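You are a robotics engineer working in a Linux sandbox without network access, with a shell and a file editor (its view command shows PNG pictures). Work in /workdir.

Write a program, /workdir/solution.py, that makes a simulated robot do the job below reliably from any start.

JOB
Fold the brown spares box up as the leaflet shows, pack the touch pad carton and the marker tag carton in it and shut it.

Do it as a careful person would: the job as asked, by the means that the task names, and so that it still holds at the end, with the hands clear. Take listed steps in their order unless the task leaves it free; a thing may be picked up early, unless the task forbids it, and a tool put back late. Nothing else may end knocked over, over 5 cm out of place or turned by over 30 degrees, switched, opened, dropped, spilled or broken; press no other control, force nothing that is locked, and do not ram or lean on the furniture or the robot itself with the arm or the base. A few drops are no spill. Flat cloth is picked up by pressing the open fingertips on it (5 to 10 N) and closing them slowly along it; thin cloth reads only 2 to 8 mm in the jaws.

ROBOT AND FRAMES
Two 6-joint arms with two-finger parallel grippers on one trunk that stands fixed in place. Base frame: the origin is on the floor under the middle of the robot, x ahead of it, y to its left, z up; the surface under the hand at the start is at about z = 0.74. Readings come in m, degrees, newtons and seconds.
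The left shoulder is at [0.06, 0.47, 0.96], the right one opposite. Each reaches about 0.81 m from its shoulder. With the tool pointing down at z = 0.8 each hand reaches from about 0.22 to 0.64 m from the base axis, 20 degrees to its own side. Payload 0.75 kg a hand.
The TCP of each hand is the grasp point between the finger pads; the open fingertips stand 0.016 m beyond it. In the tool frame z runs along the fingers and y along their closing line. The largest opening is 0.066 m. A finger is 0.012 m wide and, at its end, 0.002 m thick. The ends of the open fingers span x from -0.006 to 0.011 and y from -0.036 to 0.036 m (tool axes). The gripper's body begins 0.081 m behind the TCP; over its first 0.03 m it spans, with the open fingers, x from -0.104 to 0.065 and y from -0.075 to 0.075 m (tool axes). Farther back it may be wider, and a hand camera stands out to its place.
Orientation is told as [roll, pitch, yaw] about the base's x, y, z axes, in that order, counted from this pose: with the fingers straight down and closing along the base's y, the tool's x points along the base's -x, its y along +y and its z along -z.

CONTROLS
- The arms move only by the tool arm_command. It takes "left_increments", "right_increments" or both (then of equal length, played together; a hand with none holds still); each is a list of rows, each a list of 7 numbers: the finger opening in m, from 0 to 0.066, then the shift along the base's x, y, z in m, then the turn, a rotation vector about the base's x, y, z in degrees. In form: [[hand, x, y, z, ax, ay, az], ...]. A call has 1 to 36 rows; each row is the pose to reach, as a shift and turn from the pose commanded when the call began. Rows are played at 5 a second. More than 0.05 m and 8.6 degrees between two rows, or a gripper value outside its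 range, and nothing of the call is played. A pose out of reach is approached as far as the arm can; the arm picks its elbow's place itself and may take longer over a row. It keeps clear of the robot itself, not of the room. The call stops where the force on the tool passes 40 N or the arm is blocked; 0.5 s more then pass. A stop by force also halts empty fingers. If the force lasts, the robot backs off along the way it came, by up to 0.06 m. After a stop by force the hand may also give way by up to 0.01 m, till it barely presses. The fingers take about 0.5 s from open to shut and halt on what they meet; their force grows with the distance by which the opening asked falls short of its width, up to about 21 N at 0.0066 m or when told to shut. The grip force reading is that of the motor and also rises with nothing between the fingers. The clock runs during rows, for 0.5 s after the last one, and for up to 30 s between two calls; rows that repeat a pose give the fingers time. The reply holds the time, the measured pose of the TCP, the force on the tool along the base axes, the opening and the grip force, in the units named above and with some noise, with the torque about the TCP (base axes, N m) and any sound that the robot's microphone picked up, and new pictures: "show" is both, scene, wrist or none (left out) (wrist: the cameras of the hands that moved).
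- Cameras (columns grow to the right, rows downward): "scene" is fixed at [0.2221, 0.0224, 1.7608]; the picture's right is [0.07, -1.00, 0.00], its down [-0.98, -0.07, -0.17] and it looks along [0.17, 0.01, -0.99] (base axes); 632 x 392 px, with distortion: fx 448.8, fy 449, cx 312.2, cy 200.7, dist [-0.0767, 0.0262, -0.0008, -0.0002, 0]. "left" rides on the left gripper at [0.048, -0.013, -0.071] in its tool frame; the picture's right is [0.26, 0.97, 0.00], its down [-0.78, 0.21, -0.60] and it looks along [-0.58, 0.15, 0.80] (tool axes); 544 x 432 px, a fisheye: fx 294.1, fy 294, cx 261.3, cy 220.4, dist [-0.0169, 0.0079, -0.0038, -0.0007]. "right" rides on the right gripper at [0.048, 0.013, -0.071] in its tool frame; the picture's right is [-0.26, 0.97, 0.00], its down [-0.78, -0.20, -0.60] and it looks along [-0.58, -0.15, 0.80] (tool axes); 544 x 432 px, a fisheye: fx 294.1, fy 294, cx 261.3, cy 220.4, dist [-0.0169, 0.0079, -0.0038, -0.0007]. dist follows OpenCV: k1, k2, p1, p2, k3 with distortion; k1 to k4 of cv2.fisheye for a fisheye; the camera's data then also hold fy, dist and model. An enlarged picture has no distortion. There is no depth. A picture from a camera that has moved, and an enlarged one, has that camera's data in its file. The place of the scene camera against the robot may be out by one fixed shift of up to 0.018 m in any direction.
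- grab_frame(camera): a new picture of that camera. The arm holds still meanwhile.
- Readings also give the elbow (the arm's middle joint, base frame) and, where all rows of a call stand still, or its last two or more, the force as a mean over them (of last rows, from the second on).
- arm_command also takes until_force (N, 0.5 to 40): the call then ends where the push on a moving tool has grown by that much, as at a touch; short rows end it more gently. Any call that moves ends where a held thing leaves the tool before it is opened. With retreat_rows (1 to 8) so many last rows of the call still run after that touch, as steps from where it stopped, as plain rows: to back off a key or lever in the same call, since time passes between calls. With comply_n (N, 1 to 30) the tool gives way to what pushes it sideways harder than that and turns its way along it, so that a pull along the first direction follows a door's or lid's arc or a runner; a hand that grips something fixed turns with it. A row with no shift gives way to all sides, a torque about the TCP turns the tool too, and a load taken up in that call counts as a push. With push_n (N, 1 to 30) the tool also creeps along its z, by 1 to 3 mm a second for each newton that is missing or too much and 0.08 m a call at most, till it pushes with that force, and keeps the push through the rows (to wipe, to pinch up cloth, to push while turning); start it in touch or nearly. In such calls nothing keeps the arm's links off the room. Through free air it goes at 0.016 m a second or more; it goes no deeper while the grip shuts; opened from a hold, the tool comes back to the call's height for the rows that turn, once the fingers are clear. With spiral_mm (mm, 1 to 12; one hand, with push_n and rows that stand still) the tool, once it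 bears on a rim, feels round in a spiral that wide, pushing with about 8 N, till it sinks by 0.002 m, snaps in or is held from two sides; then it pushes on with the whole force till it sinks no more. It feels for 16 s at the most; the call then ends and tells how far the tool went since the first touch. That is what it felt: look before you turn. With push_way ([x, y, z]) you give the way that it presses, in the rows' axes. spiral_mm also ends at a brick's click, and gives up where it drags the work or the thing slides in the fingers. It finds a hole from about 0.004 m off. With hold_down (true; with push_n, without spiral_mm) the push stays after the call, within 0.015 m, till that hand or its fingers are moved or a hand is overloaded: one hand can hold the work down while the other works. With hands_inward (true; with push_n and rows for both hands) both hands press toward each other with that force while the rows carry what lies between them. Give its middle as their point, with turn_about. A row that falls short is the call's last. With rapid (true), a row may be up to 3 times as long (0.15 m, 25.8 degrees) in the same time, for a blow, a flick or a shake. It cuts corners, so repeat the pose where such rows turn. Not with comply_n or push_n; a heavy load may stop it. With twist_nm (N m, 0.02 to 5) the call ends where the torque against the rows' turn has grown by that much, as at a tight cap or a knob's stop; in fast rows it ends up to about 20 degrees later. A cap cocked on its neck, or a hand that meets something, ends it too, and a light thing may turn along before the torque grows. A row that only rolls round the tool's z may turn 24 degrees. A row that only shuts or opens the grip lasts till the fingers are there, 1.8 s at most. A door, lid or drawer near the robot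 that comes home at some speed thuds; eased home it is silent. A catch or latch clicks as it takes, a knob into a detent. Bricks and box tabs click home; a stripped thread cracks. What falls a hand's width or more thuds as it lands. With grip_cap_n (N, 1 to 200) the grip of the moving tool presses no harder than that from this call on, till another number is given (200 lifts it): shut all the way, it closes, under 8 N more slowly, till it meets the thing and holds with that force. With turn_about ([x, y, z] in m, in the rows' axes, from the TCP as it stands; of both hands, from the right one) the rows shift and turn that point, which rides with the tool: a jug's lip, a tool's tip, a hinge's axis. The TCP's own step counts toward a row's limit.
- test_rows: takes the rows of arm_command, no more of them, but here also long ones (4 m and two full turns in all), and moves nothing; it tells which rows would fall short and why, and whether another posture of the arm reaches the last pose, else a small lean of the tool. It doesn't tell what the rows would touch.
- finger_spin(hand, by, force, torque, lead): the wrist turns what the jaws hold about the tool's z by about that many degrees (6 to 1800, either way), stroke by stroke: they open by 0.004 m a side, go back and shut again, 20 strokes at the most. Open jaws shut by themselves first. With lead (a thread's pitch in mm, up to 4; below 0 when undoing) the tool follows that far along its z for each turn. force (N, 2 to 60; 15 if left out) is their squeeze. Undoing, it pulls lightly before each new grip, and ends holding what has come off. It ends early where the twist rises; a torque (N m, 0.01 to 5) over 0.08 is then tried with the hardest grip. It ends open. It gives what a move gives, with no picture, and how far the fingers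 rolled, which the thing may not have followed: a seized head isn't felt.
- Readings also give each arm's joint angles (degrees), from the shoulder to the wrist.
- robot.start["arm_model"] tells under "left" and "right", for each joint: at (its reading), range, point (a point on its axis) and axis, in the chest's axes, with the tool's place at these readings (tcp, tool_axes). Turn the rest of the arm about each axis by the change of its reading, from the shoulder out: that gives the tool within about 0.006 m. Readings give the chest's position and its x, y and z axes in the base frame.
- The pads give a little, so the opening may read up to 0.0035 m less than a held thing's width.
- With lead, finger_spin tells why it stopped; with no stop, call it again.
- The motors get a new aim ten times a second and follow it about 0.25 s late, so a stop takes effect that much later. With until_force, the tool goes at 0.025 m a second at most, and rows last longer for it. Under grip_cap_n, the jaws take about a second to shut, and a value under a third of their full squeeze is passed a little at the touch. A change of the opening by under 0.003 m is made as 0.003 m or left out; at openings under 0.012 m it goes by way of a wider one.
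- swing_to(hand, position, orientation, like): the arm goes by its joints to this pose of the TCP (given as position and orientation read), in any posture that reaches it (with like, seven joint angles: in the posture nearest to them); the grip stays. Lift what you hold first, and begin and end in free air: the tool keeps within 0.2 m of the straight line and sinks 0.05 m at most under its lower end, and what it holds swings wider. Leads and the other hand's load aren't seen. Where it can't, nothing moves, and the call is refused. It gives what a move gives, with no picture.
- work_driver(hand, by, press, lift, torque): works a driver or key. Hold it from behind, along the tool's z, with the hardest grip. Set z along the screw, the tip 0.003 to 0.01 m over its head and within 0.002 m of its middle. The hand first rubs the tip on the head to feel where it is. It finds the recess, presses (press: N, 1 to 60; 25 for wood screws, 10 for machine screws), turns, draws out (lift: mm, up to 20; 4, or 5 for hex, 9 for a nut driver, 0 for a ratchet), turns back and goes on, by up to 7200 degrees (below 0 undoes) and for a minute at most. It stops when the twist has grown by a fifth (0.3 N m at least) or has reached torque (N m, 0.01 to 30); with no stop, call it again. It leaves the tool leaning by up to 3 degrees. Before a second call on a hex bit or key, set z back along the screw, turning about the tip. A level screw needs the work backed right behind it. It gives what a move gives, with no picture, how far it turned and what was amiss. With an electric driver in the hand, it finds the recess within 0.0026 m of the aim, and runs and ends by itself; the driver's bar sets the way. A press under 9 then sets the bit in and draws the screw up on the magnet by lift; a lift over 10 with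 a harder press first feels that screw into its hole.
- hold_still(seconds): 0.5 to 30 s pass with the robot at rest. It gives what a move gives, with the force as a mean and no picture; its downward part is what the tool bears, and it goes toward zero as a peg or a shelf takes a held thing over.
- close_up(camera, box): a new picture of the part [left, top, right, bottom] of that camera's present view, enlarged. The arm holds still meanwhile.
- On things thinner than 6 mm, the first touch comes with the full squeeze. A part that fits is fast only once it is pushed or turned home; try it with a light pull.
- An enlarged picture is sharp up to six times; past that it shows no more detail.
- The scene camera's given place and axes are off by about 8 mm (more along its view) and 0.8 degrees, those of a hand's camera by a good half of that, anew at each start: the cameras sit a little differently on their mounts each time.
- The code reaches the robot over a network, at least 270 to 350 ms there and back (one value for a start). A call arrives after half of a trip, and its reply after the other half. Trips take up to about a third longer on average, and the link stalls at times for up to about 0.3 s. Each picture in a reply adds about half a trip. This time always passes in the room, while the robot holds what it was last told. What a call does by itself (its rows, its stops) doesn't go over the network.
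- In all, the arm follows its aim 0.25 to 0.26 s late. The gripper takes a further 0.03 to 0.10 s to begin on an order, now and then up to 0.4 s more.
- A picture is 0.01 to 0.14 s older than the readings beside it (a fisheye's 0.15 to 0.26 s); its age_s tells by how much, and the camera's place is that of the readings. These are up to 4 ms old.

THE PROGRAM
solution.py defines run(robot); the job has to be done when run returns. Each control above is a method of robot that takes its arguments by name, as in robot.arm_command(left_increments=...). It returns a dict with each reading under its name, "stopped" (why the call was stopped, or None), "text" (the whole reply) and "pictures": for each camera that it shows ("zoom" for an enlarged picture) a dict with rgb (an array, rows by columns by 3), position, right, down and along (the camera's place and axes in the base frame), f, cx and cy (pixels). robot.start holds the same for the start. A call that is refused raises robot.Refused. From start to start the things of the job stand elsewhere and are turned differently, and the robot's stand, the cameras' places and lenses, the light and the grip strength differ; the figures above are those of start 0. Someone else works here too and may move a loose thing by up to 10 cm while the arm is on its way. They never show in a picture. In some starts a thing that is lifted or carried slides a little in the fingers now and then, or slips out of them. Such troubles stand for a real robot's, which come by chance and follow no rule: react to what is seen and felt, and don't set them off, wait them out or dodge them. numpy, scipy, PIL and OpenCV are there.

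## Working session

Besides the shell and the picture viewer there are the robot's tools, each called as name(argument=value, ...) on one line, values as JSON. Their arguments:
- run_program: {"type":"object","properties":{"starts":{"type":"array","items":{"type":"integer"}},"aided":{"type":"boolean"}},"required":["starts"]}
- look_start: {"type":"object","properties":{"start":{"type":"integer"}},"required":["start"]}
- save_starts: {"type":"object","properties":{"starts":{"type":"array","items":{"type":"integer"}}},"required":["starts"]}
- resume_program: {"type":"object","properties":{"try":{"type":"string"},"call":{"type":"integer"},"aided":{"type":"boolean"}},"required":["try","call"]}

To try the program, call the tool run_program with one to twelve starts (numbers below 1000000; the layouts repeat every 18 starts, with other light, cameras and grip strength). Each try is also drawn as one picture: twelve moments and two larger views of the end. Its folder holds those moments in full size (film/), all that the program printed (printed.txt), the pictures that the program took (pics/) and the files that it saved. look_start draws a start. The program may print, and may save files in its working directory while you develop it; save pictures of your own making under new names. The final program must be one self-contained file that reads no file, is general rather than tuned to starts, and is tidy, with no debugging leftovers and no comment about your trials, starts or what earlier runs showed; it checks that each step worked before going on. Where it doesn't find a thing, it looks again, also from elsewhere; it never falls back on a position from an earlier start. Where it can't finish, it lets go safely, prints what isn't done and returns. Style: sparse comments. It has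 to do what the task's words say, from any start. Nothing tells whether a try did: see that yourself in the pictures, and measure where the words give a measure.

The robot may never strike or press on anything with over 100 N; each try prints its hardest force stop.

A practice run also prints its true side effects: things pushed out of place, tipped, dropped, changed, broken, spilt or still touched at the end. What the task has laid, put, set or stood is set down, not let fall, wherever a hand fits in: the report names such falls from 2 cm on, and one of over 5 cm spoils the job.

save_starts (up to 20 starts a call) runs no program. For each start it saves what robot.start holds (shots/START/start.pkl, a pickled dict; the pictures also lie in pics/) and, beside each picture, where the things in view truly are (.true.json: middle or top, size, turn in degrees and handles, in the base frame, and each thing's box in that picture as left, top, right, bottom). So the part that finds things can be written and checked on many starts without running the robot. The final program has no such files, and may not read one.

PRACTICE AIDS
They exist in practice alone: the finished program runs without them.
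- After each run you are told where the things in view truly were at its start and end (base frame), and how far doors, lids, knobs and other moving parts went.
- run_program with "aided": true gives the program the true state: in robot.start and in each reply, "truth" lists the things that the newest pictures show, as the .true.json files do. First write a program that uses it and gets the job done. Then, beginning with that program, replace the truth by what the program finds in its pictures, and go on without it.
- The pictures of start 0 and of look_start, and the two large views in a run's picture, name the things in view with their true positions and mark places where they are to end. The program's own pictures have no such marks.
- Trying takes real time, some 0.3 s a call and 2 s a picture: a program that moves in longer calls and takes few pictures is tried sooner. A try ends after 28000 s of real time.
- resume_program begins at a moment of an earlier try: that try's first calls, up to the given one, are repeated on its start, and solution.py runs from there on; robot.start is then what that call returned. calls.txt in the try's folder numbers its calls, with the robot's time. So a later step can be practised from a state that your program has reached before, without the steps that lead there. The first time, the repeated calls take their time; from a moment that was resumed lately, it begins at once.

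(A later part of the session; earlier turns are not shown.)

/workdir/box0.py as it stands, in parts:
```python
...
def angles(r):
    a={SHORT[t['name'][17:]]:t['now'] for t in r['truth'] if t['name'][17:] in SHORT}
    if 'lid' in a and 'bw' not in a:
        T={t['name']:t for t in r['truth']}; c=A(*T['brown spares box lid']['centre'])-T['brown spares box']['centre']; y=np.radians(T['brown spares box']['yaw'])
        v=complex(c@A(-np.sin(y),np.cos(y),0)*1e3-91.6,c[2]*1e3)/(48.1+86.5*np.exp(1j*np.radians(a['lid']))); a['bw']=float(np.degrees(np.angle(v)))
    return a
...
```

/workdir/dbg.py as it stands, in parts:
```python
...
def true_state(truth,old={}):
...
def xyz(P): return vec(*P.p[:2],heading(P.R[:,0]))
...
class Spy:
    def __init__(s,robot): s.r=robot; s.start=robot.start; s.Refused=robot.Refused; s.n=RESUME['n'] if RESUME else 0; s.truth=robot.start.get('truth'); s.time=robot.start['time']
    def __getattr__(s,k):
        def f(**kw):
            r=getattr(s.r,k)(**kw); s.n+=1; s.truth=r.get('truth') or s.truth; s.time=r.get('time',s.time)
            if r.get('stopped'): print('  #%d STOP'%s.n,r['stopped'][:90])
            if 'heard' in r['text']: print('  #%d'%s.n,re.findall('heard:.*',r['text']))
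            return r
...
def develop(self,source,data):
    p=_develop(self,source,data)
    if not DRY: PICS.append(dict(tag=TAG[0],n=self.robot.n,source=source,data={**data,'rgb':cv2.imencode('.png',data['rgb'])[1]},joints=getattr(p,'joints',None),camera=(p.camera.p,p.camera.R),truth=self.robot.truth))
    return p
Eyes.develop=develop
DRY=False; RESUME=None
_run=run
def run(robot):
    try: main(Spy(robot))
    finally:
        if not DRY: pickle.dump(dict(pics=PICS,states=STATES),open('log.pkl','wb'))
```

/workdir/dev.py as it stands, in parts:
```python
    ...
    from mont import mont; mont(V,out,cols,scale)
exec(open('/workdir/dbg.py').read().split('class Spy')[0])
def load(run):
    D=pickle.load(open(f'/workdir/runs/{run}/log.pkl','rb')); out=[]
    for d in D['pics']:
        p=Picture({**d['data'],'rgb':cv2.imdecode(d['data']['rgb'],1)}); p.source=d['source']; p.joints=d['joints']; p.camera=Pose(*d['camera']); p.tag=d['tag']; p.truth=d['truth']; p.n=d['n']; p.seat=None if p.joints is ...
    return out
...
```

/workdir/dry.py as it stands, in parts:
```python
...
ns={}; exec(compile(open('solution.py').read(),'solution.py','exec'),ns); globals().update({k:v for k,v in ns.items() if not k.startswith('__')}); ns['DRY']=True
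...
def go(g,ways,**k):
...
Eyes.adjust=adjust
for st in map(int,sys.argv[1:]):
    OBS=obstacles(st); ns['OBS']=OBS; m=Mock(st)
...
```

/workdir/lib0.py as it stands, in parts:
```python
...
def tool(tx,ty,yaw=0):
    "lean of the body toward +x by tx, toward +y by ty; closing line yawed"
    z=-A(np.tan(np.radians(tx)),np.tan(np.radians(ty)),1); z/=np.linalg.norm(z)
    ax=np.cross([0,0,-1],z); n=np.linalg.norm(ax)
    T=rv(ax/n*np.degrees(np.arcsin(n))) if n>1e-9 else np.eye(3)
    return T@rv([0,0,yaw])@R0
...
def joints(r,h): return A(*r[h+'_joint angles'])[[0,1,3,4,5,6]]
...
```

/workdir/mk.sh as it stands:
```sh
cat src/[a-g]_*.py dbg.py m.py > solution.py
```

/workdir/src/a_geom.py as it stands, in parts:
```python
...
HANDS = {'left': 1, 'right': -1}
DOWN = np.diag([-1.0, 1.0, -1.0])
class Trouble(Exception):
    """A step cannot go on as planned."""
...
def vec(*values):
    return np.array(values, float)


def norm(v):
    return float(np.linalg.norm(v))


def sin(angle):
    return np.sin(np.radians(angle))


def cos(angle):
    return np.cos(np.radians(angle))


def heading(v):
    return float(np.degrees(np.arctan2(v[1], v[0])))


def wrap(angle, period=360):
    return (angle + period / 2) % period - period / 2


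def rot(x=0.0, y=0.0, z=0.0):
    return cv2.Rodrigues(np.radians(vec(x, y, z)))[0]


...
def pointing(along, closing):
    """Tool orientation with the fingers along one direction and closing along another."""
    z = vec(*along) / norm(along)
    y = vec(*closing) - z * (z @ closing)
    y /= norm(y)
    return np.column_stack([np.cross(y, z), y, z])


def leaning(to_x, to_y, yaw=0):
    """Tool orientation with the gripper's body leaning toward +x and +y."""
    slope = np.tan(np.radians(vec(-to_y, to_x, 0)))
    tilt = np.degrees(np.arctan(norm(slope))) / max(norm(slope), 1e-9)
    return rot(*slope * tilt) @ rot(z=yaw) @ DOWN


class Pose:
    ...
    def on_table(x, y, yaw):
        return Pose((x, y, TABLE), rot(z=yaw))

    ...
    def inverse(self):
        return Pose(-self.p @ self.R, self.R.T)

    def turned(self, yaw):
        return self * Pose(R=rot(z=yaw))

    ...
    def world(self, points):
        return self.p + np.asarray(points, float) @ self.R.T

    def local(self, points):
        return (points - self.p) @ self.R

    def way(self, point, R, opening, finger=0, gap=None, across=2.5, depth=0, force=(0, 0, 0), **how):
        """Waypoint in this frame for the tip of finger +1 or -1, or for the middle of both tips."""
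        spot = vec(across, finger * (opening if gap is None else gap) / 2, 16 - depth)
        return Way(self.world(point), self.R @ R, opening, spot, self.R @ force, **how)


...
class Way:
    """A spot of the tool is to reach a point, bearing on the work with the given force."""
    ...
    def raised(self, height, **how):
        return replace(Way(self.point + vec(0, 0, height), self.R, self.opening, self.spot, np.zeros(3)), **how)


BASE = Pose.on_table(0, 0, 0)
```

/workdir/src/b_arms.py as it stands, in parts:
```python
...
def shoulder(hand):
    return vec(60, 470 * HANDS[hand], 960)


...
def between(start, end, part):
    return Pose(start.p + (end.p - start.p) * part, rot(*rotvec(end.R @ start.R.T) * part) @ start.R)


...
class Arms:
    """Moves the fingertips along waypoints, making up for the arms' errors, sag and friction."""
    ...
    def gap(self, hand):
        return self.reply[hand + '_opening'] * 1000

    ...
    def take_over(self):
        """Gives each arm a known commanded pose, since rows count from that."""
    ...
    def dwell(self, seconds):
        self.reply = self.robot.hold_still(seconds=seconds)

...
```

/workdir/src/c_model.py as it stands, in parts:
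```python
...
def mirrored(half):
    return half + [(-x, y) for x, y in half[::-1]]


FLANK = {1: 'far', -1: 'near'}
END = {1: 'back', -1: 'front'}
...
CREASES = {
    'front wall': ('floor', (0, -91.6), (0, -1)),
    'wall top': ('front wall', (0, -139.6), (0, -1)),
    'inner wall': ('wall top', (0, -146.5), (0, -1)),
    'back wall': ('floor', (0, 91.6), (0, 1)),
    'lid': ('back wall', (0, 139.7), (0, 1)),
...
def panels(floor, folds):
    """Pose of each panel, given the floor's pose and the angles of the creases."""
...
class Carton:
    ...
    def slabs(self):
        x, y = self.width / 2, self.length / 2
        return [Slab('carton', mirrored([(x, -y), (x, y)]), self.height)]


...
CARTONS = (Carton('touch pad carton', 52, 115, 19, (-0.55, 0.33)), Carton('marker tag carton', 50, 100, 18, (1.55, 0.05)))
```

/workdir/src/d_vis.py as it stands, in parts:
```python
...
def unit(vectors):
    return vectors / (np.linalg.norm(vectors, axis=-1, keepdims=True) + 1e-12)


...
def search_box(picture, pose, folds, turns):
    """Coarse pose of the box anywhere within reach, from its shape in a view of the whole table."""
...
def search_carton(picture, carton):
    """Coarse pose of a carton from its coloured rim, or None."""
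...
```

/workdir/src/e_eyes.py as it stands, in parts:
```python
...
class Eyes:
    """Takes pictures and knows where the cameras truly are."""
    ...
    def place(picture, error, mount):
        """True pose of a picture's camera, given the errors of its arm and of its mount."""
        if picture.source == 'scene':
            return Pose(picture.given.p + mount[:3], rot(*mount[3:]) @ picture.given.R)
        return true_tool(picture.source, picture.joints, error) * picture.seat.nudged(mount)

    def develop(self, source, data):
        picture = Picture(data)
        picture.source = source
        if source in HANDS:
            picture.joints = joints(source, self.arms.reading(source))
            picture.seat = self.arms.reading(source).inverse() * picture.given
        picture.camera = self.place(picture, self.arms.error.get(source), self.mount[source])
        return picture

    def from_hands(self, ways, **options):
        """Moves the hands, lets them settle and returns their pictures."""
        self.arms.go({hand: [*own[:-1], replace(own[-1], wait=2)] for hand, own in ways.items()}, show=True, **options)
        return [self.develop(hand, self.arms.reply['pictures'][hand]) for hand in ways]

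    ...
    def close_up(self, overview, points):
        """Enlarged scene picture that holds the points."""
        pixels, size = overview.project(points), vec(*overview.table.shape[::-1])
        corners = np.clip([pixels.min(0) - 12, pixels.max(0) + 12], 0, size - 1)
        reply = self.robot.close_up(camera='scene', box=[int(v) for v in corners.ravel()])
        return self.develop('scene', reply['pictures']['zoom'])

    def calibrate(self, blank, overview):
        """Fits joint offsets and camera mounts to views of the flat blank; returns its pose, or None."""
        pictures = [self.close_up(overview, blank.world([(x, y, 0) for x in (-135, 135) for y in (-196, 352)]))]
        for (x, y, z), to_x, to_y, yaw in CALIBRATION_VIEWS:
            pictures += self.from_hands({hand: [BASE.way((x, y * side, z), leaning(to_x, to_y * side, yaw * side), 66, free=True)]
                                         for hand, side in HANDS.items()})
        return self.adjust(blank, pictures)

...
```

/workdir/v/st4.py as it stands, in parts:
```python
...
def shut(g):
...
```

```bash
cd /workdir && cat > src/f_job.py <<'E'
# The job

WORK_PLACE = Pose.on_table(395, 35, 0)
ACROSS = pointing((0, 0, -1), (-1, 0, 0))
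BLANK_HULL = np.float32(mirrored([(83, -196), (135, -148), (135, 143), (122, 305), (66, 352)]))
SIDE_WIDTH = 48.3


def toward_shoulder(hand, point, least=8):
    """Orientation for touching a point from above, leaning as much as its distance needs."""
    away = (point - shoulder(hand))[:2]
    lean = np.interp(norm(away), (480, 640), (least, 30))
    return rot(z=heading(away)) @ rot(y=-lean) @ DOWN


def room_round(blank, things):
    return min((-cv2.pointPolygonTest(BLANK_HULL, tuple(point[:2]), True) for point in blank.local(things)), default=99)


def drag_route(start, things):
    """Poses of the flat blank on a way to the work place that keeps off the things, and where to press on it."""
    places = [Pose((dx, dy, 0)) * WORK_PLACE for dx in (0, -15, 15) for dy in range(0, 61, 10)]
    goal = max(places, key=lambda place: min(room_round(place, things), 15) - norm(place.p - WORK_PLACE.p) / 10)
    turn = np.clip(wrap(-heading(start.R[:, 0])), -70, 70)
    goal = Pose(goal.p, start.turned(turn).R)
    spots = {hand: vec(0, 55, 3) + 115 * side * start.R.T @ rot(z=-turn / 2)[:, 1] for hand, side in HANDS.items()}
    shifts = [vec(dx, dy, 0) for dx in range(-90, 91, 30) for dy in range(-30, 91, 30)]
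    routes = []
    for stops in [[start, goal]] + [[start, Pose(start.p + s, start.R), Pose(start.p + s, goal.R), goal] for s in shifts]:
        route = [between(a, b, part) for a, b in zip(stops, stops[1:]) for part in np.arange(1, 7) / 6]
        if all(pose.world(spot)[0] > 255 for pose in route for spot in spots.values()) or len(stops) == 2:
            length = sum(norm(a.p - b.p) for a, b in zip(stops, stops[1:]))
            routes.append((min(min(room_round(pose, things) for pose in route[2:]), 8) - length / 100 - len(stops), route))
    return max(routes, key=lambda scored: scored[0])[1], spots


class Job:
    def __init__(self, robot):
        self.arms = Arms(robot)
        self.eyes = Eyes(robot, self.arms)
        self.go = self.arms.go
        self.box, self.folds = WORK_PLACE, dict.fromkeys(CREASES, 0.0)
        self.things = np.zeros((0, 3))

    # Knowing the state

    def find_blank(self):
        for _ in range(3):
            overview = self.eyes.overview()
            blank = search_box(overview, WORK_PLACE, {}, range(-180, 180, 3))
            cartons = self.eyes.close_up(overview, BASE.world([(x, y, 0) for x in (180, 700) for y in (-420, 30)]))
            blank = blank and self.eyes.calibrate(blank, overview)
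            if blank:
                self.box = blank
                self.eyes.recall(cartons)
                found = [(search_carton(cartons, carton), carton) for carton in CARTONS]
                self.things = np.vstack([self.things] + [pose.world(c.slabs()[0].points[::6]) for pose, c in found if pose])
                return
        raise Trouble('the flat blank was not found')

    def survey(self):
        def view(y, z):
            return [Pose(self.box.p).way((-40, y, z), DOWN, 66, free=True)]

        pictures = self.eyes.from_hands({'left': view(170, 265), 'right': view(-110, 215)}, cap=200)
        self.measure(pictures)

    def measure(self, pictures):
        pass

    def approach(self, ways):
        pictures = self.eyes.from_hands(ways, cap=200)

    # Steps

    def drag(self):
        route, spots = drag_route(self.box, self.things)

        def press(hand, pose, height=0, **how):
            point = pose.world(spots[hand])
            return Pose().way(point + vec(0, 0, height), toward_shoulder(hand, point), 0, **how)

        def stroke(hand):
            ways = [press(hand, self.box, 15, wait=1), press(hand, self.box, force=(0, 0, -8), step=5)]
            for last, pose in zip([self.box] + route, route):
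                pull = 4 * unit(pose.world(spots[hand]) - last.world(spots[hand]))
                ways.append(press(hand, pose, force=pull + vec(0, 0, -8), step=8))
            return ways + [press(hand, route[-1], wait=1), press(hand, route[-1], 30), press(hand, route[-1], 90)]

        self.approach({hand: [press(hand, self.box, 70, free=True)] for hand in HANDS})
        self.go({hand: stroke(hand) for hand in HANDS})
        self.box = route[-1]

    def prise_side(self, sx):
        """Gets a side off the table: one hand pinches its edge up a little, then the other rolls it higher."""
        lifter, roller = ('left', 'right')[::sx]
        press, level, start = (0, 0, -20), -3.2, -1.5

        def lift(tilt, opening, z=2, **how):
            return self.box.turned(90 - 90 * sx).way((71, 68, z), rot(y=-tilt) @ ACROSS, opening, 1, **how)

        def roll(tilt, opening, z=2, x=81, **how):
            R = rot(y=-tilt) @ rot(x=np.interp(tilt, (3, 22), (25, 8))) @ ACROSS
            return self.box.turned(90 - 90 * sx).way((x, -68, z), R, opening, 1, across=8.5, **how)

        def edge(angle, tilt):
            """The side's edge as seen from the finger on the floor: along the jaws and across them."""
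            return vec(5.5 + SIDE_WIDTH * cos(angle), SIDE_WIDTH * sin(angle) - 3) @ rot(z=tilt)[:2, :2]

        def span(tilt):
            return edge(brentq(lambda angle: edge(angle, tilt)[1] - edge(8, start)[1], -12, tilt + 46), tilt)[0]

        self.approach({lifter: [lift(level, 66, 120, free=True), lift(level, 66, 60)],
                       roller: [roll(start, 58, 120, free=True), roll(start, 58, 60)]})
        self.go({lifter: [lift(level, 66, 15, wait=2), lift(level, 66, 3, step=4), lift(level, 66, force=press)],
                 roller: [roll(start, 58, 15), roll(start, 58, 3, step=4), roll(start, 58, force=press)]})
        self.go({lifter: [lift(level, 0, gap=62, wait=5, force=press)]}, cap=7)
        self.go({lifter: [lift(tilt, 0, gap=self.arms.gap(lifter), force=press) for tilt in range(-2, 4)]})
        self.go({roller: [roll(start, 0, gap=53, wait=5, force=press)]}, cap=8)
        self.go({lifter: [lift(3, 66, 3, wait=1), lift(3, 66, 30), self.box.turned(90 - 90 * sx).way((71, 170, 120), ACROSS, 66)]})
        slack = self.arms.gap(roller) - span(start)
        self.go({roller: [roll(tilt, 0, gap=span(tilt) + slack, force=press) for tilt in np.linspace(start, 50, 24)[1:]]})
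        x = sx * self.box.local(self.arms.tip(roller, 1, 8.5))[0]
        self.go({roller: [roll(25, 0, x=x, gap=self.arms.gap(roller) + 1, force=(0, 0, -12)),
                          roll(25, 62, 6, x, wait=2), roll(20, 62, 90, x)]})
        self.folds[f'{FLANK[sx]} side'] = 25

    def raise_side(self, sx, aim=148):
        """Pushes a side well past upright, since it springs back, while the other hand holds the floor down."""
        pusher, holder = ('left', 'right')[::sx]
        R, y = rot(x=-20) @ ACROSS, 22

        def frame():
            return self.box.turned(90 - 90 * sx)

        def hold(z, push=0, press=0, **how):
            return frame().way((-40, -35, z), leaning(-15, -26), 0, force=(push, 0, -press), **how)

        def outside(z, **how):
            return frame().way((142, y, z), R, 40, -1, **how)

        def under(angle):
            point = (86 + SIDE_WIDTH * cos(angle), y, np.interp(angle, (25, 45, 80), (6, 15, 30)))
            return frame().way(point, R, 40, -1, force=(-min(angle / 8, 6), 0, 1), step=5)

        def spring(angle):
            return 0.049 * angle + 1.2 + np.interp(angle, (135, 150), (0, 7))

        def over(angle, force, **how):
            inward, radius = vec(-sin(angle), 0, cos(angle)), np.interp(angle, (90, 125), (33, 40))
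            point = vec(86.5 + radius * cos(angle), y, 2.5 + radius * sin(angle)) - 1.5 * inward
            return frame().way(point, R, 40, -1, force=force * inward, **how)

        self.approach({holder: [hold(100, free=True), hold(55)], pusher: [outside(120, free=True), outside(60)]})
        self.go({holder: [hold(15), hold(4, step=5), hold(2, 0, 22)], pusher: [outside(30), outside(6, wait=1), under(25)]})
        self.go({holder: [hold(2, 3, 22), hold(2, 4, 22)],
                 pusher: [under(angle) for angle in (35, 45, 55, 65, 80)] + [over(90, spring(90), step=5)]})
        self.go({pusher: [over(angle, spring(angle), step=5) for angle in np.linspace(95, aim, 10)]})
        force = spring(aim)
        for _ in range(3):
            tip = frame().local(self.arms.tip(pusher, -1))
            short = aim - heading((tip[0] - 86.5, tip[2] - 2.5)) - 2
            if short < 3:
                break
            force += min(0.7 * short, 5)
            self.go({pusher: [over(aim, force, wait=1)]})
        self.arms.dwell(5)
        self.go({holder: [hold(2, 2, 22), hold(2, 0, 22)],
                 pusher: [over(angle, spring(angle) / 4, step=8) for angle in (130, 110, 90, 75)] + [over(75, 0).raised(70)]})
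        self.go({holder: [hold(20), hold(110)]})
        self.folds[f'{FLANK[sx]} side'] = 88

    def fold_ear(self, sx, sy, gap=27):
        """Sweeps an ear round with one finger and pinches it toward its side, which the other hand holds."""
        pusher, holder = ('left', 'right')[::sy]
        flat = pointing((0, 0, -1), (sy, 0, 0))
        R = rot(x=(-25 if (sx, sy) == (1, -1) else -15) * sy) @ flat

        def hold(z, opening, **how):
            point = ((86.5 + 0.05 * z) * sx, -58 if sy > 0 else 42, z)
            return self.box.way(point, rot(y=3 * sx) @ rot(x=22 * sy) @ flat, opening, **how)

        def sweep(angle, opening, **how):
            along, inward = vec(-sx * sin(angle), sy * cos(angle), 0), vec(-sx * cos(angle), -sy * sin(angle), 0)
            finger = 1.5 + 11 * abs(sin(angle)) + 9 * max(cos(angle), 0)
            point = vec(88.5 * sx, 88.2 * sy, 48) + 32 * along - finger * inward
            return self.box.way(point, R, opening, -sx * sy, depth=21, force=(angle + 30) / 120 * inward, **how)

        def jaws(x, y, z, opening, **how):
            return self.box.way((x * sx, y * sy, z), R, opening, depth=21, **how)

        self.approach({holder: [hold(110, 36, free=True), hold(70, 36)],
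                       pusher: [sweep(-35, 0).raised(80, free=True), sweep(-35, 0).raised(45)]})
        self.go({holder: [hold(10, 36, step=10), hold(10, 0, wait=4), hold(7, 0, force=(0, 0, -14))], pusher: [sweep(-35, 0)]})
        self.go({pusher: [sweep(angle, np.interp(angle, (10, 55), (0, 66)), step=7, gradual=True) for angle in range(-25, 116, 10)]
                 + [jaws(67, 62, 48, 46, gradual=True, step=5), jaws(90 - gap / 2, 62, 48, gap, gradual=True, step=2, wait=3)]})
        self.arms.dwell(4)
        self.go({pusher: [jaws(70, 62, 48, 50, gradual=True, step=4), jaws(65, 72, 48, 66, step=5),
                          jaws(62, 104, 53, 66, step=8), jaws(62, 104, 120, 66)]})
        self.go({holder: [hold(9, 0), hold(9, 30, wait=2), hold(90, 30)]})
        self.folds[f'{FLANK[sx]} {END[sy]} ear'] = 88

    def roll_front(self):
        """Lifts the front wall, rolls the inner wall over the ears and squeezes it home."""
        def hold(z, opening, tilt=0, **how):
            tilted = self.box * Pose((0, 91.6, 0), rot(x=-tilt))
            return tilted.way((-86.5, -56.6, z), rot(x=-14) @ ACROSS, opening, **how)

        def fork(y, z, lean, opening, **how):
            return self.box.way((0, y, z), rot(x=lean) @ DOWN, opening, 1, **how)

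        def lift(angle):
            return fork(-91.6 - 90 * cos(angle), 1.5 + 90 * sin(angle), np.interp(angle, (20, 85), (52, 45)),
                        np.interp(angle, (45, 85), (0, 46)), force=(0, 2 * sin(angle), 2 * cos(angle)), step=8, gradual=True)

        def roll(angle):
            top, lean = np.interp(angle, (0, 45, 76, 114), (0, 34, 64, 98)), np.interp(angle, (60, 90, 130), (45, 33, 13))
            onward, force = vec(cos(angle), -sin(angle)), np.interp(angle, (0, 45, 110), (1.5, 3, 5))
            y, z = vec(-91.6, 49.6) + 6.9 * vec(sin(top), cos(top)) + 39 * vec(sin(angle), cos(angle)) - 1.5 * onward
            opening = np.clip((y + 93) / cos(lean), 46 * (angle < 80), 64)
            return fork(y, z, lean, opening, force=(0, max(force * onward[0], 1), force * onward[1]), step=6, gradual=True)

        def astride(y, z, opening, press=0, **how):
            return self.box.way((0, y, z), DOWN, opening, force=(0, 0, -press), **how)

        self.approach({'left': [hold(110, 36, free=True), hold(70, 36)], 'right': [fork(-222, 110, 52, 0, free=True)]})
        self.go({'left': [hold(10, 36, step=10), hold(10, 0, wait=4)] + [hold(10, 0, tilt) for tilt in (4, 8, 12, 16)]})
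        self.go({'right': [fork(-222, 58, 52, 0), fork(-177, 27, 52, 0, step=10)]})
        self.go({'left': [hold(10, 0, tilt) for tilt in (12, 8, 4, 0)] + [hold(7, 0, force=(0, 0, -16))]})
        self.go({'right': [lift(angle) for angle in range(20, 90, 8)]})
        self.go({'right': [roll(angle) for angle in (15, 30, 45, 60, 75, 90, 105, 120, 130)]})
        self.go({'right': [astride(-76, 16, 33, 8, step=3, gradual=True), astride(-78.5, 11, 28, 12, step=3, gradual=True, wait=1),
                           astride(-78.5, 3, 28, 16, step=3, wait=2)]})
        self.go({'right': [astride(-78.5, 3, 28, 5), astride(-84, 3, 0, 3, step=3, wait=4)]})
        self.go({'right': [astride(-88, 3, 0, wait=4), astride(-88, 3, 0, 10, wait=4)]})
        self.go({'right': [astride(-88, 5, 0), astride(-88, 5, 40, wait=3), astride(-88, 100, 40)]})
        self.go({'left': [hold(9, 0), hold(9, 30, wait=2), hold(90, 30)]})
        self.folds.update({'front wall': 90, 'wall top': 85, 'inner wall': 95})

    def seat_front(self):
        """Presses the rolled wall down, so that its tabs click into the floor."""
        def top(z, press=0, **how):
            return self.box.way((0, -88, z), rot(x=15) @ pointing((0, 0, -1), (1, 0, 0)), 50, force=(0, 0, -press), **how)

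        self.approach({'right': [top(110, free=True)]})
        self.go({'right': [top(62, wait=1), top(52, 8, step=4, wait=2), top(52, 16, wait=2), top(56), top(110)]})

    def hold_front(self, z, opening, tilt=0, **how):
        return (self.box * Pose((0, -93, 0), rot(x=tilt))).way((0, 4.8, z), DOWN, opening, **how)

    def raise_back(self):
        """Tips the box so that a finger gets under the lid, and swings lid and back wall upright."""
        def under(y, z, push=0, **how):
            return self.box.way((0, y, z), rot(x=-58) @ DOWN, 0, force=(0, -push, 0), **how)

        def arc(angle, **how):
            radius = np.interp(angle, (13, 35, 50, 70, 86), (232, 222, 200, 170, 140))
            return under(91.6 + radius * cos(angle), 1.5 + radius * sin(angle), **how)

        hold = self.hold_front
        self.approach({'right': [hold(110, 44, free=True), hold(75, 44)], 'left': [under(400, 120, free=True)]})
        self.go({'right': [hold(12, 44, step=10), hold(12, 0, wait=4)] + [hold(12, 0, tilt) for tilt in (5, 10, 15, 20, 24)]})
        self.go({'left': [under(385, 85), arc(13, step=10)]})
        self.go({'right': [hold(12, 0, tilt) for tilt in (18, 12, 6, 0)] + [hold(9, 0, force=(0, 0, -14))]})
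        self.go({'left': [arc(angle, step=12) for angle in range(20, 87, 6)]
                 + [under(103, 70, 2, step=10), under(102, 50, 3, step=5), under(94, 42, 5, step=4, wait=2)]})
        self.arms.dwell(5)
        self.go({'left': [under(125, 35, step=8), under(200, 60), under(330, 140), under(390, 170), under(390, 270)]})
        self.go({'right': [hold(11, 0), hold(11, 40, wait=2), hold(100, 40)]})
        self.folds['back wall'] = 38

    def fold_wing(self, sx, aim=151):
        """Pinches a wing and rolls it far over its crease, while the other hand holds the box."""
        def grip(angle, opening, out=0, **how):
            slant = 28 if sx > 0 else np.interp(angle, (20, 90), (0, 28))
            wing = panels(self.box, self.folds)['lid'] * Pose((81.8 * sx, 278, 1.5), rot(y=-angle * sx))
            return wing.way((27 * sx, 0, 0), rot(z=-slant * sx) @ pointing((0, -1, 0), (0, 0, -1)), opening, depth=-out, **how)

        hold, start = self.hold_front, self.folds[f'{FLANK[sx]} wing']
        self.approach({'right': [hold(110, 44, free=True), hold(75, 44)], 'left': [grip(start, 60, 100, free=True), grip(start, 60, 60)]})
        self.go({'right': [hold(12, 44, step=10), hold(12, 0, wait=4), hold(9, 0, force=(0, 0, -14))],
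                 'left': [grip(start, 60, step=10), grip(start, 0, wait=5)]})
        self.go({'left': [grip(angle, 0, turn=7) for angle in np.linspace(start, aim, 11)[1:]]})
        self.arms.dwell(5)
        self.go({'left': [grip(angle, 0, turn=7) for angle in (130, 110, 90)] + [grip(90, 30, wait=3), grip(90, 30, 100)]})
        self.go({'right': [hold(11, 0), hold(11, 40, wait=2), hold(100, 40)]})
        self.folds[f'{FLANK[sx]} wing'] = 85

    def fold_flap(self, aim=92):
        """Bends the flap square; it springs half way back, which later holds the lid shut."""
        def grip(angle, y, opening, give=0, **how):
            folds = {'back wall': self.folds['back wall'] - give / 2, 'lid': self.folds['lid'] - give / 2, 'flap': angle}
            return panels(self.box, folds)['flap'].way((0, y, 1.5), pointing((0, -1, 0), (0, 0, -1)), opening, **how)

        hold, start = self.hold_front, self.folds['flap']
        give = max(self.folds['back wall'] + self.folds['lid'] - 52, 0)
        self.approach({'right': [hold(110, 44, free=True), hold(75, 44)], 'left': [grip(start, 410, 60, free=True), grip(start, 385, 60)]})
        self.go({'right': [hold(12, 44, step=10), hold(12, 0, wait=4), hold(9, 0, force=(0, 0, -14))],
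                 'left': [grip(start, 322, 60, step=10), grip(start, 322, 0, wait=5)]})
        self.go({'left': [grip(start + (aim - start) * part, 322, 0, give * part) for part in np.arange(1, 8) / 7]})
        self.go({'left': [grip(45 + (aim - 45) * part, 322, 0, give * part) for part in (0.67, 0.33, 0)]
                 + [grip(45, 322, 30, wait=3), grip(45, 395, 30)]})
        self.go({'right': [hold(11, 0), hold(11, 40, wait=2), hold(100, 40)]})
        self.folds['flap'] = 44


E
python - <<'E'
s=open('/workdir/src/e_eyes.py').read()
s=s.replace('''        picture.camera = self.place(picture, self.arms.error.get(source), self.mount[source])
        return picture
''','''        return self.recall(picture)

    def recall(self, picture):
        picture.camera = self.place(picture, self.arms.error.get(picture.source), self.mount[picture.source])
        return picture
''')
open('/workdir/src/e_eyes.py','w').write(s)
s=open('/workdir/dbg.py').read()
s=s.replace("            if r.get('stopped')","            s.angles.update(true_state(r.get('truth'))[1])\n            if TRACE and k!='close_up': trace(s,k,kw,r)\n            if r.get('stopped')").replace("s.time=robot.start['time']","s.time=robot.start['time']; s.angles=dict(RESUME['job'][1]) if RESUME else {}; s.last={}")
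s=s.replace("DRY=False; RESUME=None",'''DRY=False; RESUME=None; TRACE=True; JOB=[None]; GAUGE=[Pose()]; LINES=[]
def trace(s,k,kw,r):
    j=JOB[0]; P,a=true_state(r.get('truth'))
    if DRY or not j or P is None: return
    B=GAUGE[0]*P; t='#%d t%.0f %s %s'%(s.n,s.time,TAG[0],xyz(B)); old=j.arms.reply; j.arms.reply=r
    for h in HANDS:
        if h+'_increments' in kw: t+=' %s%s o%.1f F%s'%(h[0].upper(),B.local(j.arms.tip(h)),j.arms.gap(h),np.round(vec(*r[h+'_contact_force'])@B.R).astype(int))
    j.arms.reply=old; b=[x for x in r['truth'] if x['name']=='brown spares box'][0]
    LINES.append(t+(' tilt%.0f'%b['tilt'] if b['tilt']>0.8 else '')+' '+short({k:v for k,v in a.items() if abs(v-s.last.get(k,0))>1 and not s.last.update({k:v})}))
def save_state(j,name):
    A=j.arms; STATES[name]=dict(n=j.eyes.robot.n,job=((j.box.p,j.box.R),dict(j.folds),j.things),error=A.error,mount=j.eyes.mount,moving=dict(A.moving),gauge=(GAUGE[0].p,GAUGE[0].R),
        sent={h:(P.p,P.R) for h,P in A.sent.items()},goal={h:vars(w) for h,w in A.goal.items()},heard=A.heard)
def load_state(j):
    S=RESUME; A=j.arms; j.box,j.folds,j.things=Pose(*S['job'][0]),dict(S['job'][1]),S['job'][2]; A.error,j.eyes.mount,A.moving,A.heard=S['error'],S['mount'],S['moving'],S['heard']; GAUGE[0]=Pose(*S['gauge'])
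    A.sent={h:Pose(*v) for h,v in S['sent'].items()}; A.goal={h:Way(**v) for h,v in S['goal'].items()}
def use_truth(j,pictures=None):
    if DRY: return
    j.box=GAUGE[0]*true_state(j.eyes.robot.truth)[0]; j.folds.update(j.eyes.robot.angles)
''')
s=s.replace("open('log.pkl','wb'))","open('log.pkl','wb')); open('trace.txt','w').write('\\n'.join(LINES))").replace("truth=self.robot.truth))","truth=self.robot.truth,angles=dict(self.robot.angles),gauge=(GAUGE[0].p,GAUGE[0].R),belief=((JOB[0].box.p,JOB[0].box.R),dict(JOB[0].folds))))")
open('/workdir/dbg.py','w').write(s)
E
cat > m.py <<'E'
Job.measure=use_truth
def main(robot):
    j=JOB[0]=Job(robot)
    steps=[('drag',j.drag),('drag2',j.drag)]
    for sx in (1,-1): steps+=[('prise%+d'%sx,lambda sx=sx:j.prise_side(sx)),('side%+d'%sx,lambda sx=sx:j.raise_side(sx))]
    steps+=[('ear%+d%+d'%e,lambda e=e:j.fold_ear(*e)) for e in ((1,1),(1,-1),(-1,1),(-1,-1))]
    steps+=[('front',j.roll_front),('seat',j.seat_front),('back',j.raise_back),('wing+1',lambda:j.fold_wing(1)),('wing-1',lambda:j.fold_wing(-1)),('flap',j.fold_flap)]
    if RESUME: load_state(j); steps=steps[[n for n,_ in steps].index(RESUME['name']):]
    else:
        j.arms.take_over(); TAG[0]='cal'; j.find_blank()
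        if not DRY: GAUGE[0]=j.box*true_state(robot.truth)[0].inverse(); print('things',len(j.things))
    for name,act in steps:
        save_state(j,name); TAG[0]=name
        if name=='drag2' and norm(j.box.p-WORK_PLACE.p)<7 and abs(xyz(j.box)[2])<2: continue
        act(); TAG[0]=name+'.'; j.survey(); print(name,'#%d'%robot.n,xyz(j.box),short(j.folds))
E
python - <<'E'
s=open('/workdir/dry.py').read()
s=s.replace("for st in map(int,sys.argv[1:]):","""def sc(pic,c):
    T={x['name']:x for x in json.load(open(f'shots/{st}/pics/000_scene.true.json'))['things']}[c.name]; return Pose.on_table(T['centre'][0]*1e3,T['centre'][1]*1e3,T['yaw'])
ns['search_carton']=sc
for st in map(int,sys.argv[1:]):""")
open('/workdir/dry.py','w').write(s)
E
sh mk.sh; time python dry.py 0 14 2>&1 | cut -c1-250
```

```text
0   prise_side:827 l:cam-r:d405:7
0   fold_wing:997 l-JOINT:[ 16.  10. 127.  79.  25. 167.]
0   fold_wing:999 l-JOINT:[  17.   10.  124.   66.   26. -173.]
14   drag:805 l:rail-plate:0
14   raise_back:975 l:d405-leaflet:1
14   raise_back:976 l:d405-leaflet:1
14   raise_back:977 l:d405-leaflet:-3
14   fold_wing:994 l:d405-leaflet:-43 l:rail-leaflet:-42 l:motor-leaflet:-27 l:f+1-leaflet:-20 l:fore-leaflet:-23
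14   fold_wing:995 l:rail-leaflet:-30 l:motor-leaflet:-27 l:d405-leaflet:-41 l:f+1-leaflet:-8 l:fore-leaflet:-24
14   fold_wing:997 l:rail-leaflet:-5 l:motor-leaflet:-19 l:d405-leaflet:-15 l:fore-leaflet:-11 l-JOINT:[ 16.  10. 127.  79.  25. 167.]
dry done
real	0m24.659s
user	0m24.333s
sys	0m0.451s
```

```bash
cd /workdir && cat > t9.py <<'E'
exec(open('dev.py').read())
import lib0
cn=dict(vars(lib0)); exec(open('box0.py').read(),cn); exec(open('coll.py').read(),cn)
for sx in (1,-1):
 for flip in (1,-1):
  for B in (Pose.on_table(395,35,0),Pose.on_table(420,35,4),Pose.on_table(385,20,12)):
    out=''
    for w in (0,45,90,120,151):
        slant=np.interp(w,(20,90),(0,28)); f={'back wall':38,'lid':1}
        W=(panels(B,f)['lid']*Pose((81.8*sx,278,1.5),rot(y=-w*sx))).way((27*sx,0,0),rot(z=-slant*sx)@pointing((0,-1,0),(0,0,-flip)),3)
        q=joints('left',W.tool()); D=cn['clearance']({'left':cn['gripper']('left',W.tool().p/1e3,W.R,.003)},(B.p/1e3,B.R,dict(bw=38,lid=1,Rw=85 if sx<0 else w,Lw=w if sx<0 else 0)))
        k=min((k for k in D if not(k[1]==('Rw' if sx>0 else 'Lw') and k[0][2]=='f')),key=D.get)
        out+=' %s %s%.0f'%(q[3:].round().astype(int),k[0][2:]+k[1],D[k])
    print(sx,flip,xyz(B).round(),out)
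E
python t9.py
```

```text
1 1 [395.  35.   0.]  [ 59  64 -30] camfl4 [ 48  70 -62] camfl11 [ 26  59 -85] f+1lid18 [  33   37 -118] camfl12 [ 76  24 170] f-1fl-11
1 1 [420.  35.   4.]  [ 61  62 -29] camfl4 [ 49  68 -61] camfl11 [ 26  57 -82] f+1lid18 [  32   35 -114] camfl12 [ 77  22 173] f-1fl-11
1 1 [385.  20.  12.]  [ 73  51 -37] camfl4 [ 57  55 -64] camfl11 [ 26  47 -73] f+1lid18 [ 26  25 -96] camfl12 [110   9 154] f-1fl-11
1 -1 [395.  35.   0.]  [ 60  64 150] f+1lid8 [ 48  70 117] f+1lid11 [26 58 94] f+1lid18 [34 37 61] f+1fl15 [ 75  25 -10] f+1fl-12
1 -1 [420.  35.   4.]  [ 61  62 150] f+1lid8 [ 49  68 119] f+1lid11 [26 57 97] f-1lid18 [32 36 65] f+1fl15 [77 22 -7] f+1fl-12
1 -1 [385.  20.  12.]  [ 73  51 142] f+1lid8 [ 57  55 115] f+1lid11 [ 27  47 106] f-1lid18 [27 25 82] f+1fl15 [108  10 -25] f+1fl-12
-1 1 [395.  35.   0.]  [ 74  53 -52] f-1lid8 [73 41  5] f-1lid11 [30 45 97] f+1lid18 [ 34  61 115] f-1fl15 [ 41  73 132] f-1fl-12
-1 1 [420.  35.   4.]  [ 79  50 -52] f+1lid8 [77 37  6] f-1lid11 [ 29  43 102] f-1lid18 [ 35  59 119] f-1fl15 [ 42  72 135] f-1fl-12
-1 1 [385.  20.  12.]  [108  38 -58] f-1lid8 [102  19   6] f-1lid11 [ 24  34 127] f+1lid18 [ 39  48 130] f-1fl15 [ 52  59 137] f-1fl-12
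-1 -1 [395.  35.   0.]  [ 74  53 127] camfl4 [  73   41 -174] camfl11 [ 29  45 -82] f+1lid18 [ 34  61 -64] f+1lid15 [ 41  74 -47] f+1fl-11
-1 -1 [420.  35.   4.]  [ 79  50 128] camfl4 [  77   37 -172] camfl11 [ 29  43 -77] f-1lid18 [ 35  60 -61] f+1lid15 [ 43  72 -45] f+1fl-11
-1 -1 [385.  20.  12.]  [109  38 121] camfl4 [ 102   18 -173] camfl11 [ 23  34 -52] f-1lid18 [ 39  49 -49] f+1lid15 [ 52  60 -42] f+1fl-11
```

```bash
cd /workdir && python - <<'E'
s=open('src/f_job.py').read()
s=s.replace("slant = 28 if sx > 0 else np.interp(angle, (20, 90), (0, 28))","slant = np.interp(angle, (20, 90), (0, 28))").replace("rot(z=-slant * sx) @ pointing((0, -1, 0), (0, 0, -1))","rot(z=-slant * sx) @ pointing((0, -1, 0), (0, 0, sx))")
s=s.replace("return self.box.way((0, y, z), rot(x=-58) @ DOWN, 0, force=(0, -push, 0), **how)","return self.box.way((np.interp(y, (200, 330), (0, -25)), y, z), rot(x=-58) @ DOWN, 0, force=(0, -push, 0), **how)").replace("[0] > 255","[0] > 275")
open('src/f_job.py','w').write(s)
E
sh mk.sh; (python dry.py 14 1 2 3 4 5 6 7 8 > v/d1.txt 2>&1 & python dry.py 9 10 11 12 13 15 16 17 > v/d2.txt 2>&1; wait); cut -c1-220 v/d1.txt v/d2.txt
```

```text
14   prise_side:827 l:cam-r:d405:7
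1   roll_front:942 r:rail-touch :7
1   roll_front:943 r:rail-touch :7
2   roll_front:942 r:rail-touch :8
2   roll_front:943 r:rail-touch :8
Traceback (most recent call last):
  File "/workdir/dry.py", line 69, in <module>
    with contextlib.redirect_stdout(io.StringIO()): ns['run'](m)
                                                    ~~~~~~~~~^^^
  File "solution.py", line 1088, in run
    try: main(Spy(robot))
         ~~~~^^^^^^^^^^^^
  File "solution.py", line 1100, in main
    j.arms.take_over(); TAG[0]='cal'; j.find_blank()
    ~~~~~~~~~~~~~~~~^^
  File "solution.py", line 259, in take_over
    aim = tool_pose(hand, q - lag(hand, q, 0))
                              ~~~^^^^^^^^^^^^
  File "solution.py", line 190, in lag
    chain = links(hand, q)
  File "solution.py", line 145, in links
    turns = rot(z=-side * q[0]), rot(y=q[1]), rot(y=q[2]), rot(z=-side * q[3]), rot(y=q[4]), rot(z=-side * q[5])
                          ~^^^
TypeError: 'NoneType' object is not subscriptable
9   prise_side:827 l:cam-r:d405:7
10   roll_front:942 r:rail-touch :7
10   roll_front:943 r:rail-touch :7
dry done
```

```bash
cd /workdir && ls && cat mk.sh && wc -l src/*.py dbg.py m.py dev.py dry.py st4.py
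```

```text
box0.py
cal0.pkl
cal0.py
cal1.py
cal39.pkl
cal9.pkl
coll.py
ctl1.py
dbg.py
design.py
dev.py
dry.py
lib0.py
m.py
mk.sh
mont.py
old
pics
runs
shots
solution.py
src
st1.py
st2.py
st3.py
st4.py
start0
t2.py
t3.py
t4.py
t5.py
t6.py
t7.py
t8.py
t9.py
t_geom.py
t_vis.py
topv2.py
true_pose.json
v
vis0.py
cat src/[a-g]_*.py dbg.py m.py > solution.py
  128 src/a_geom.py
  217 src/b_arms.py
  101 src/c_model.py
  160 src/d_vis.py
  108 src/e_eyes.py
  306 src/f_job.py
    4 src/g_run.py
   66 dbg.py
   15 m.py
   21 dev.py
   70 dry.py
   50 st4.py
 1246 total
```

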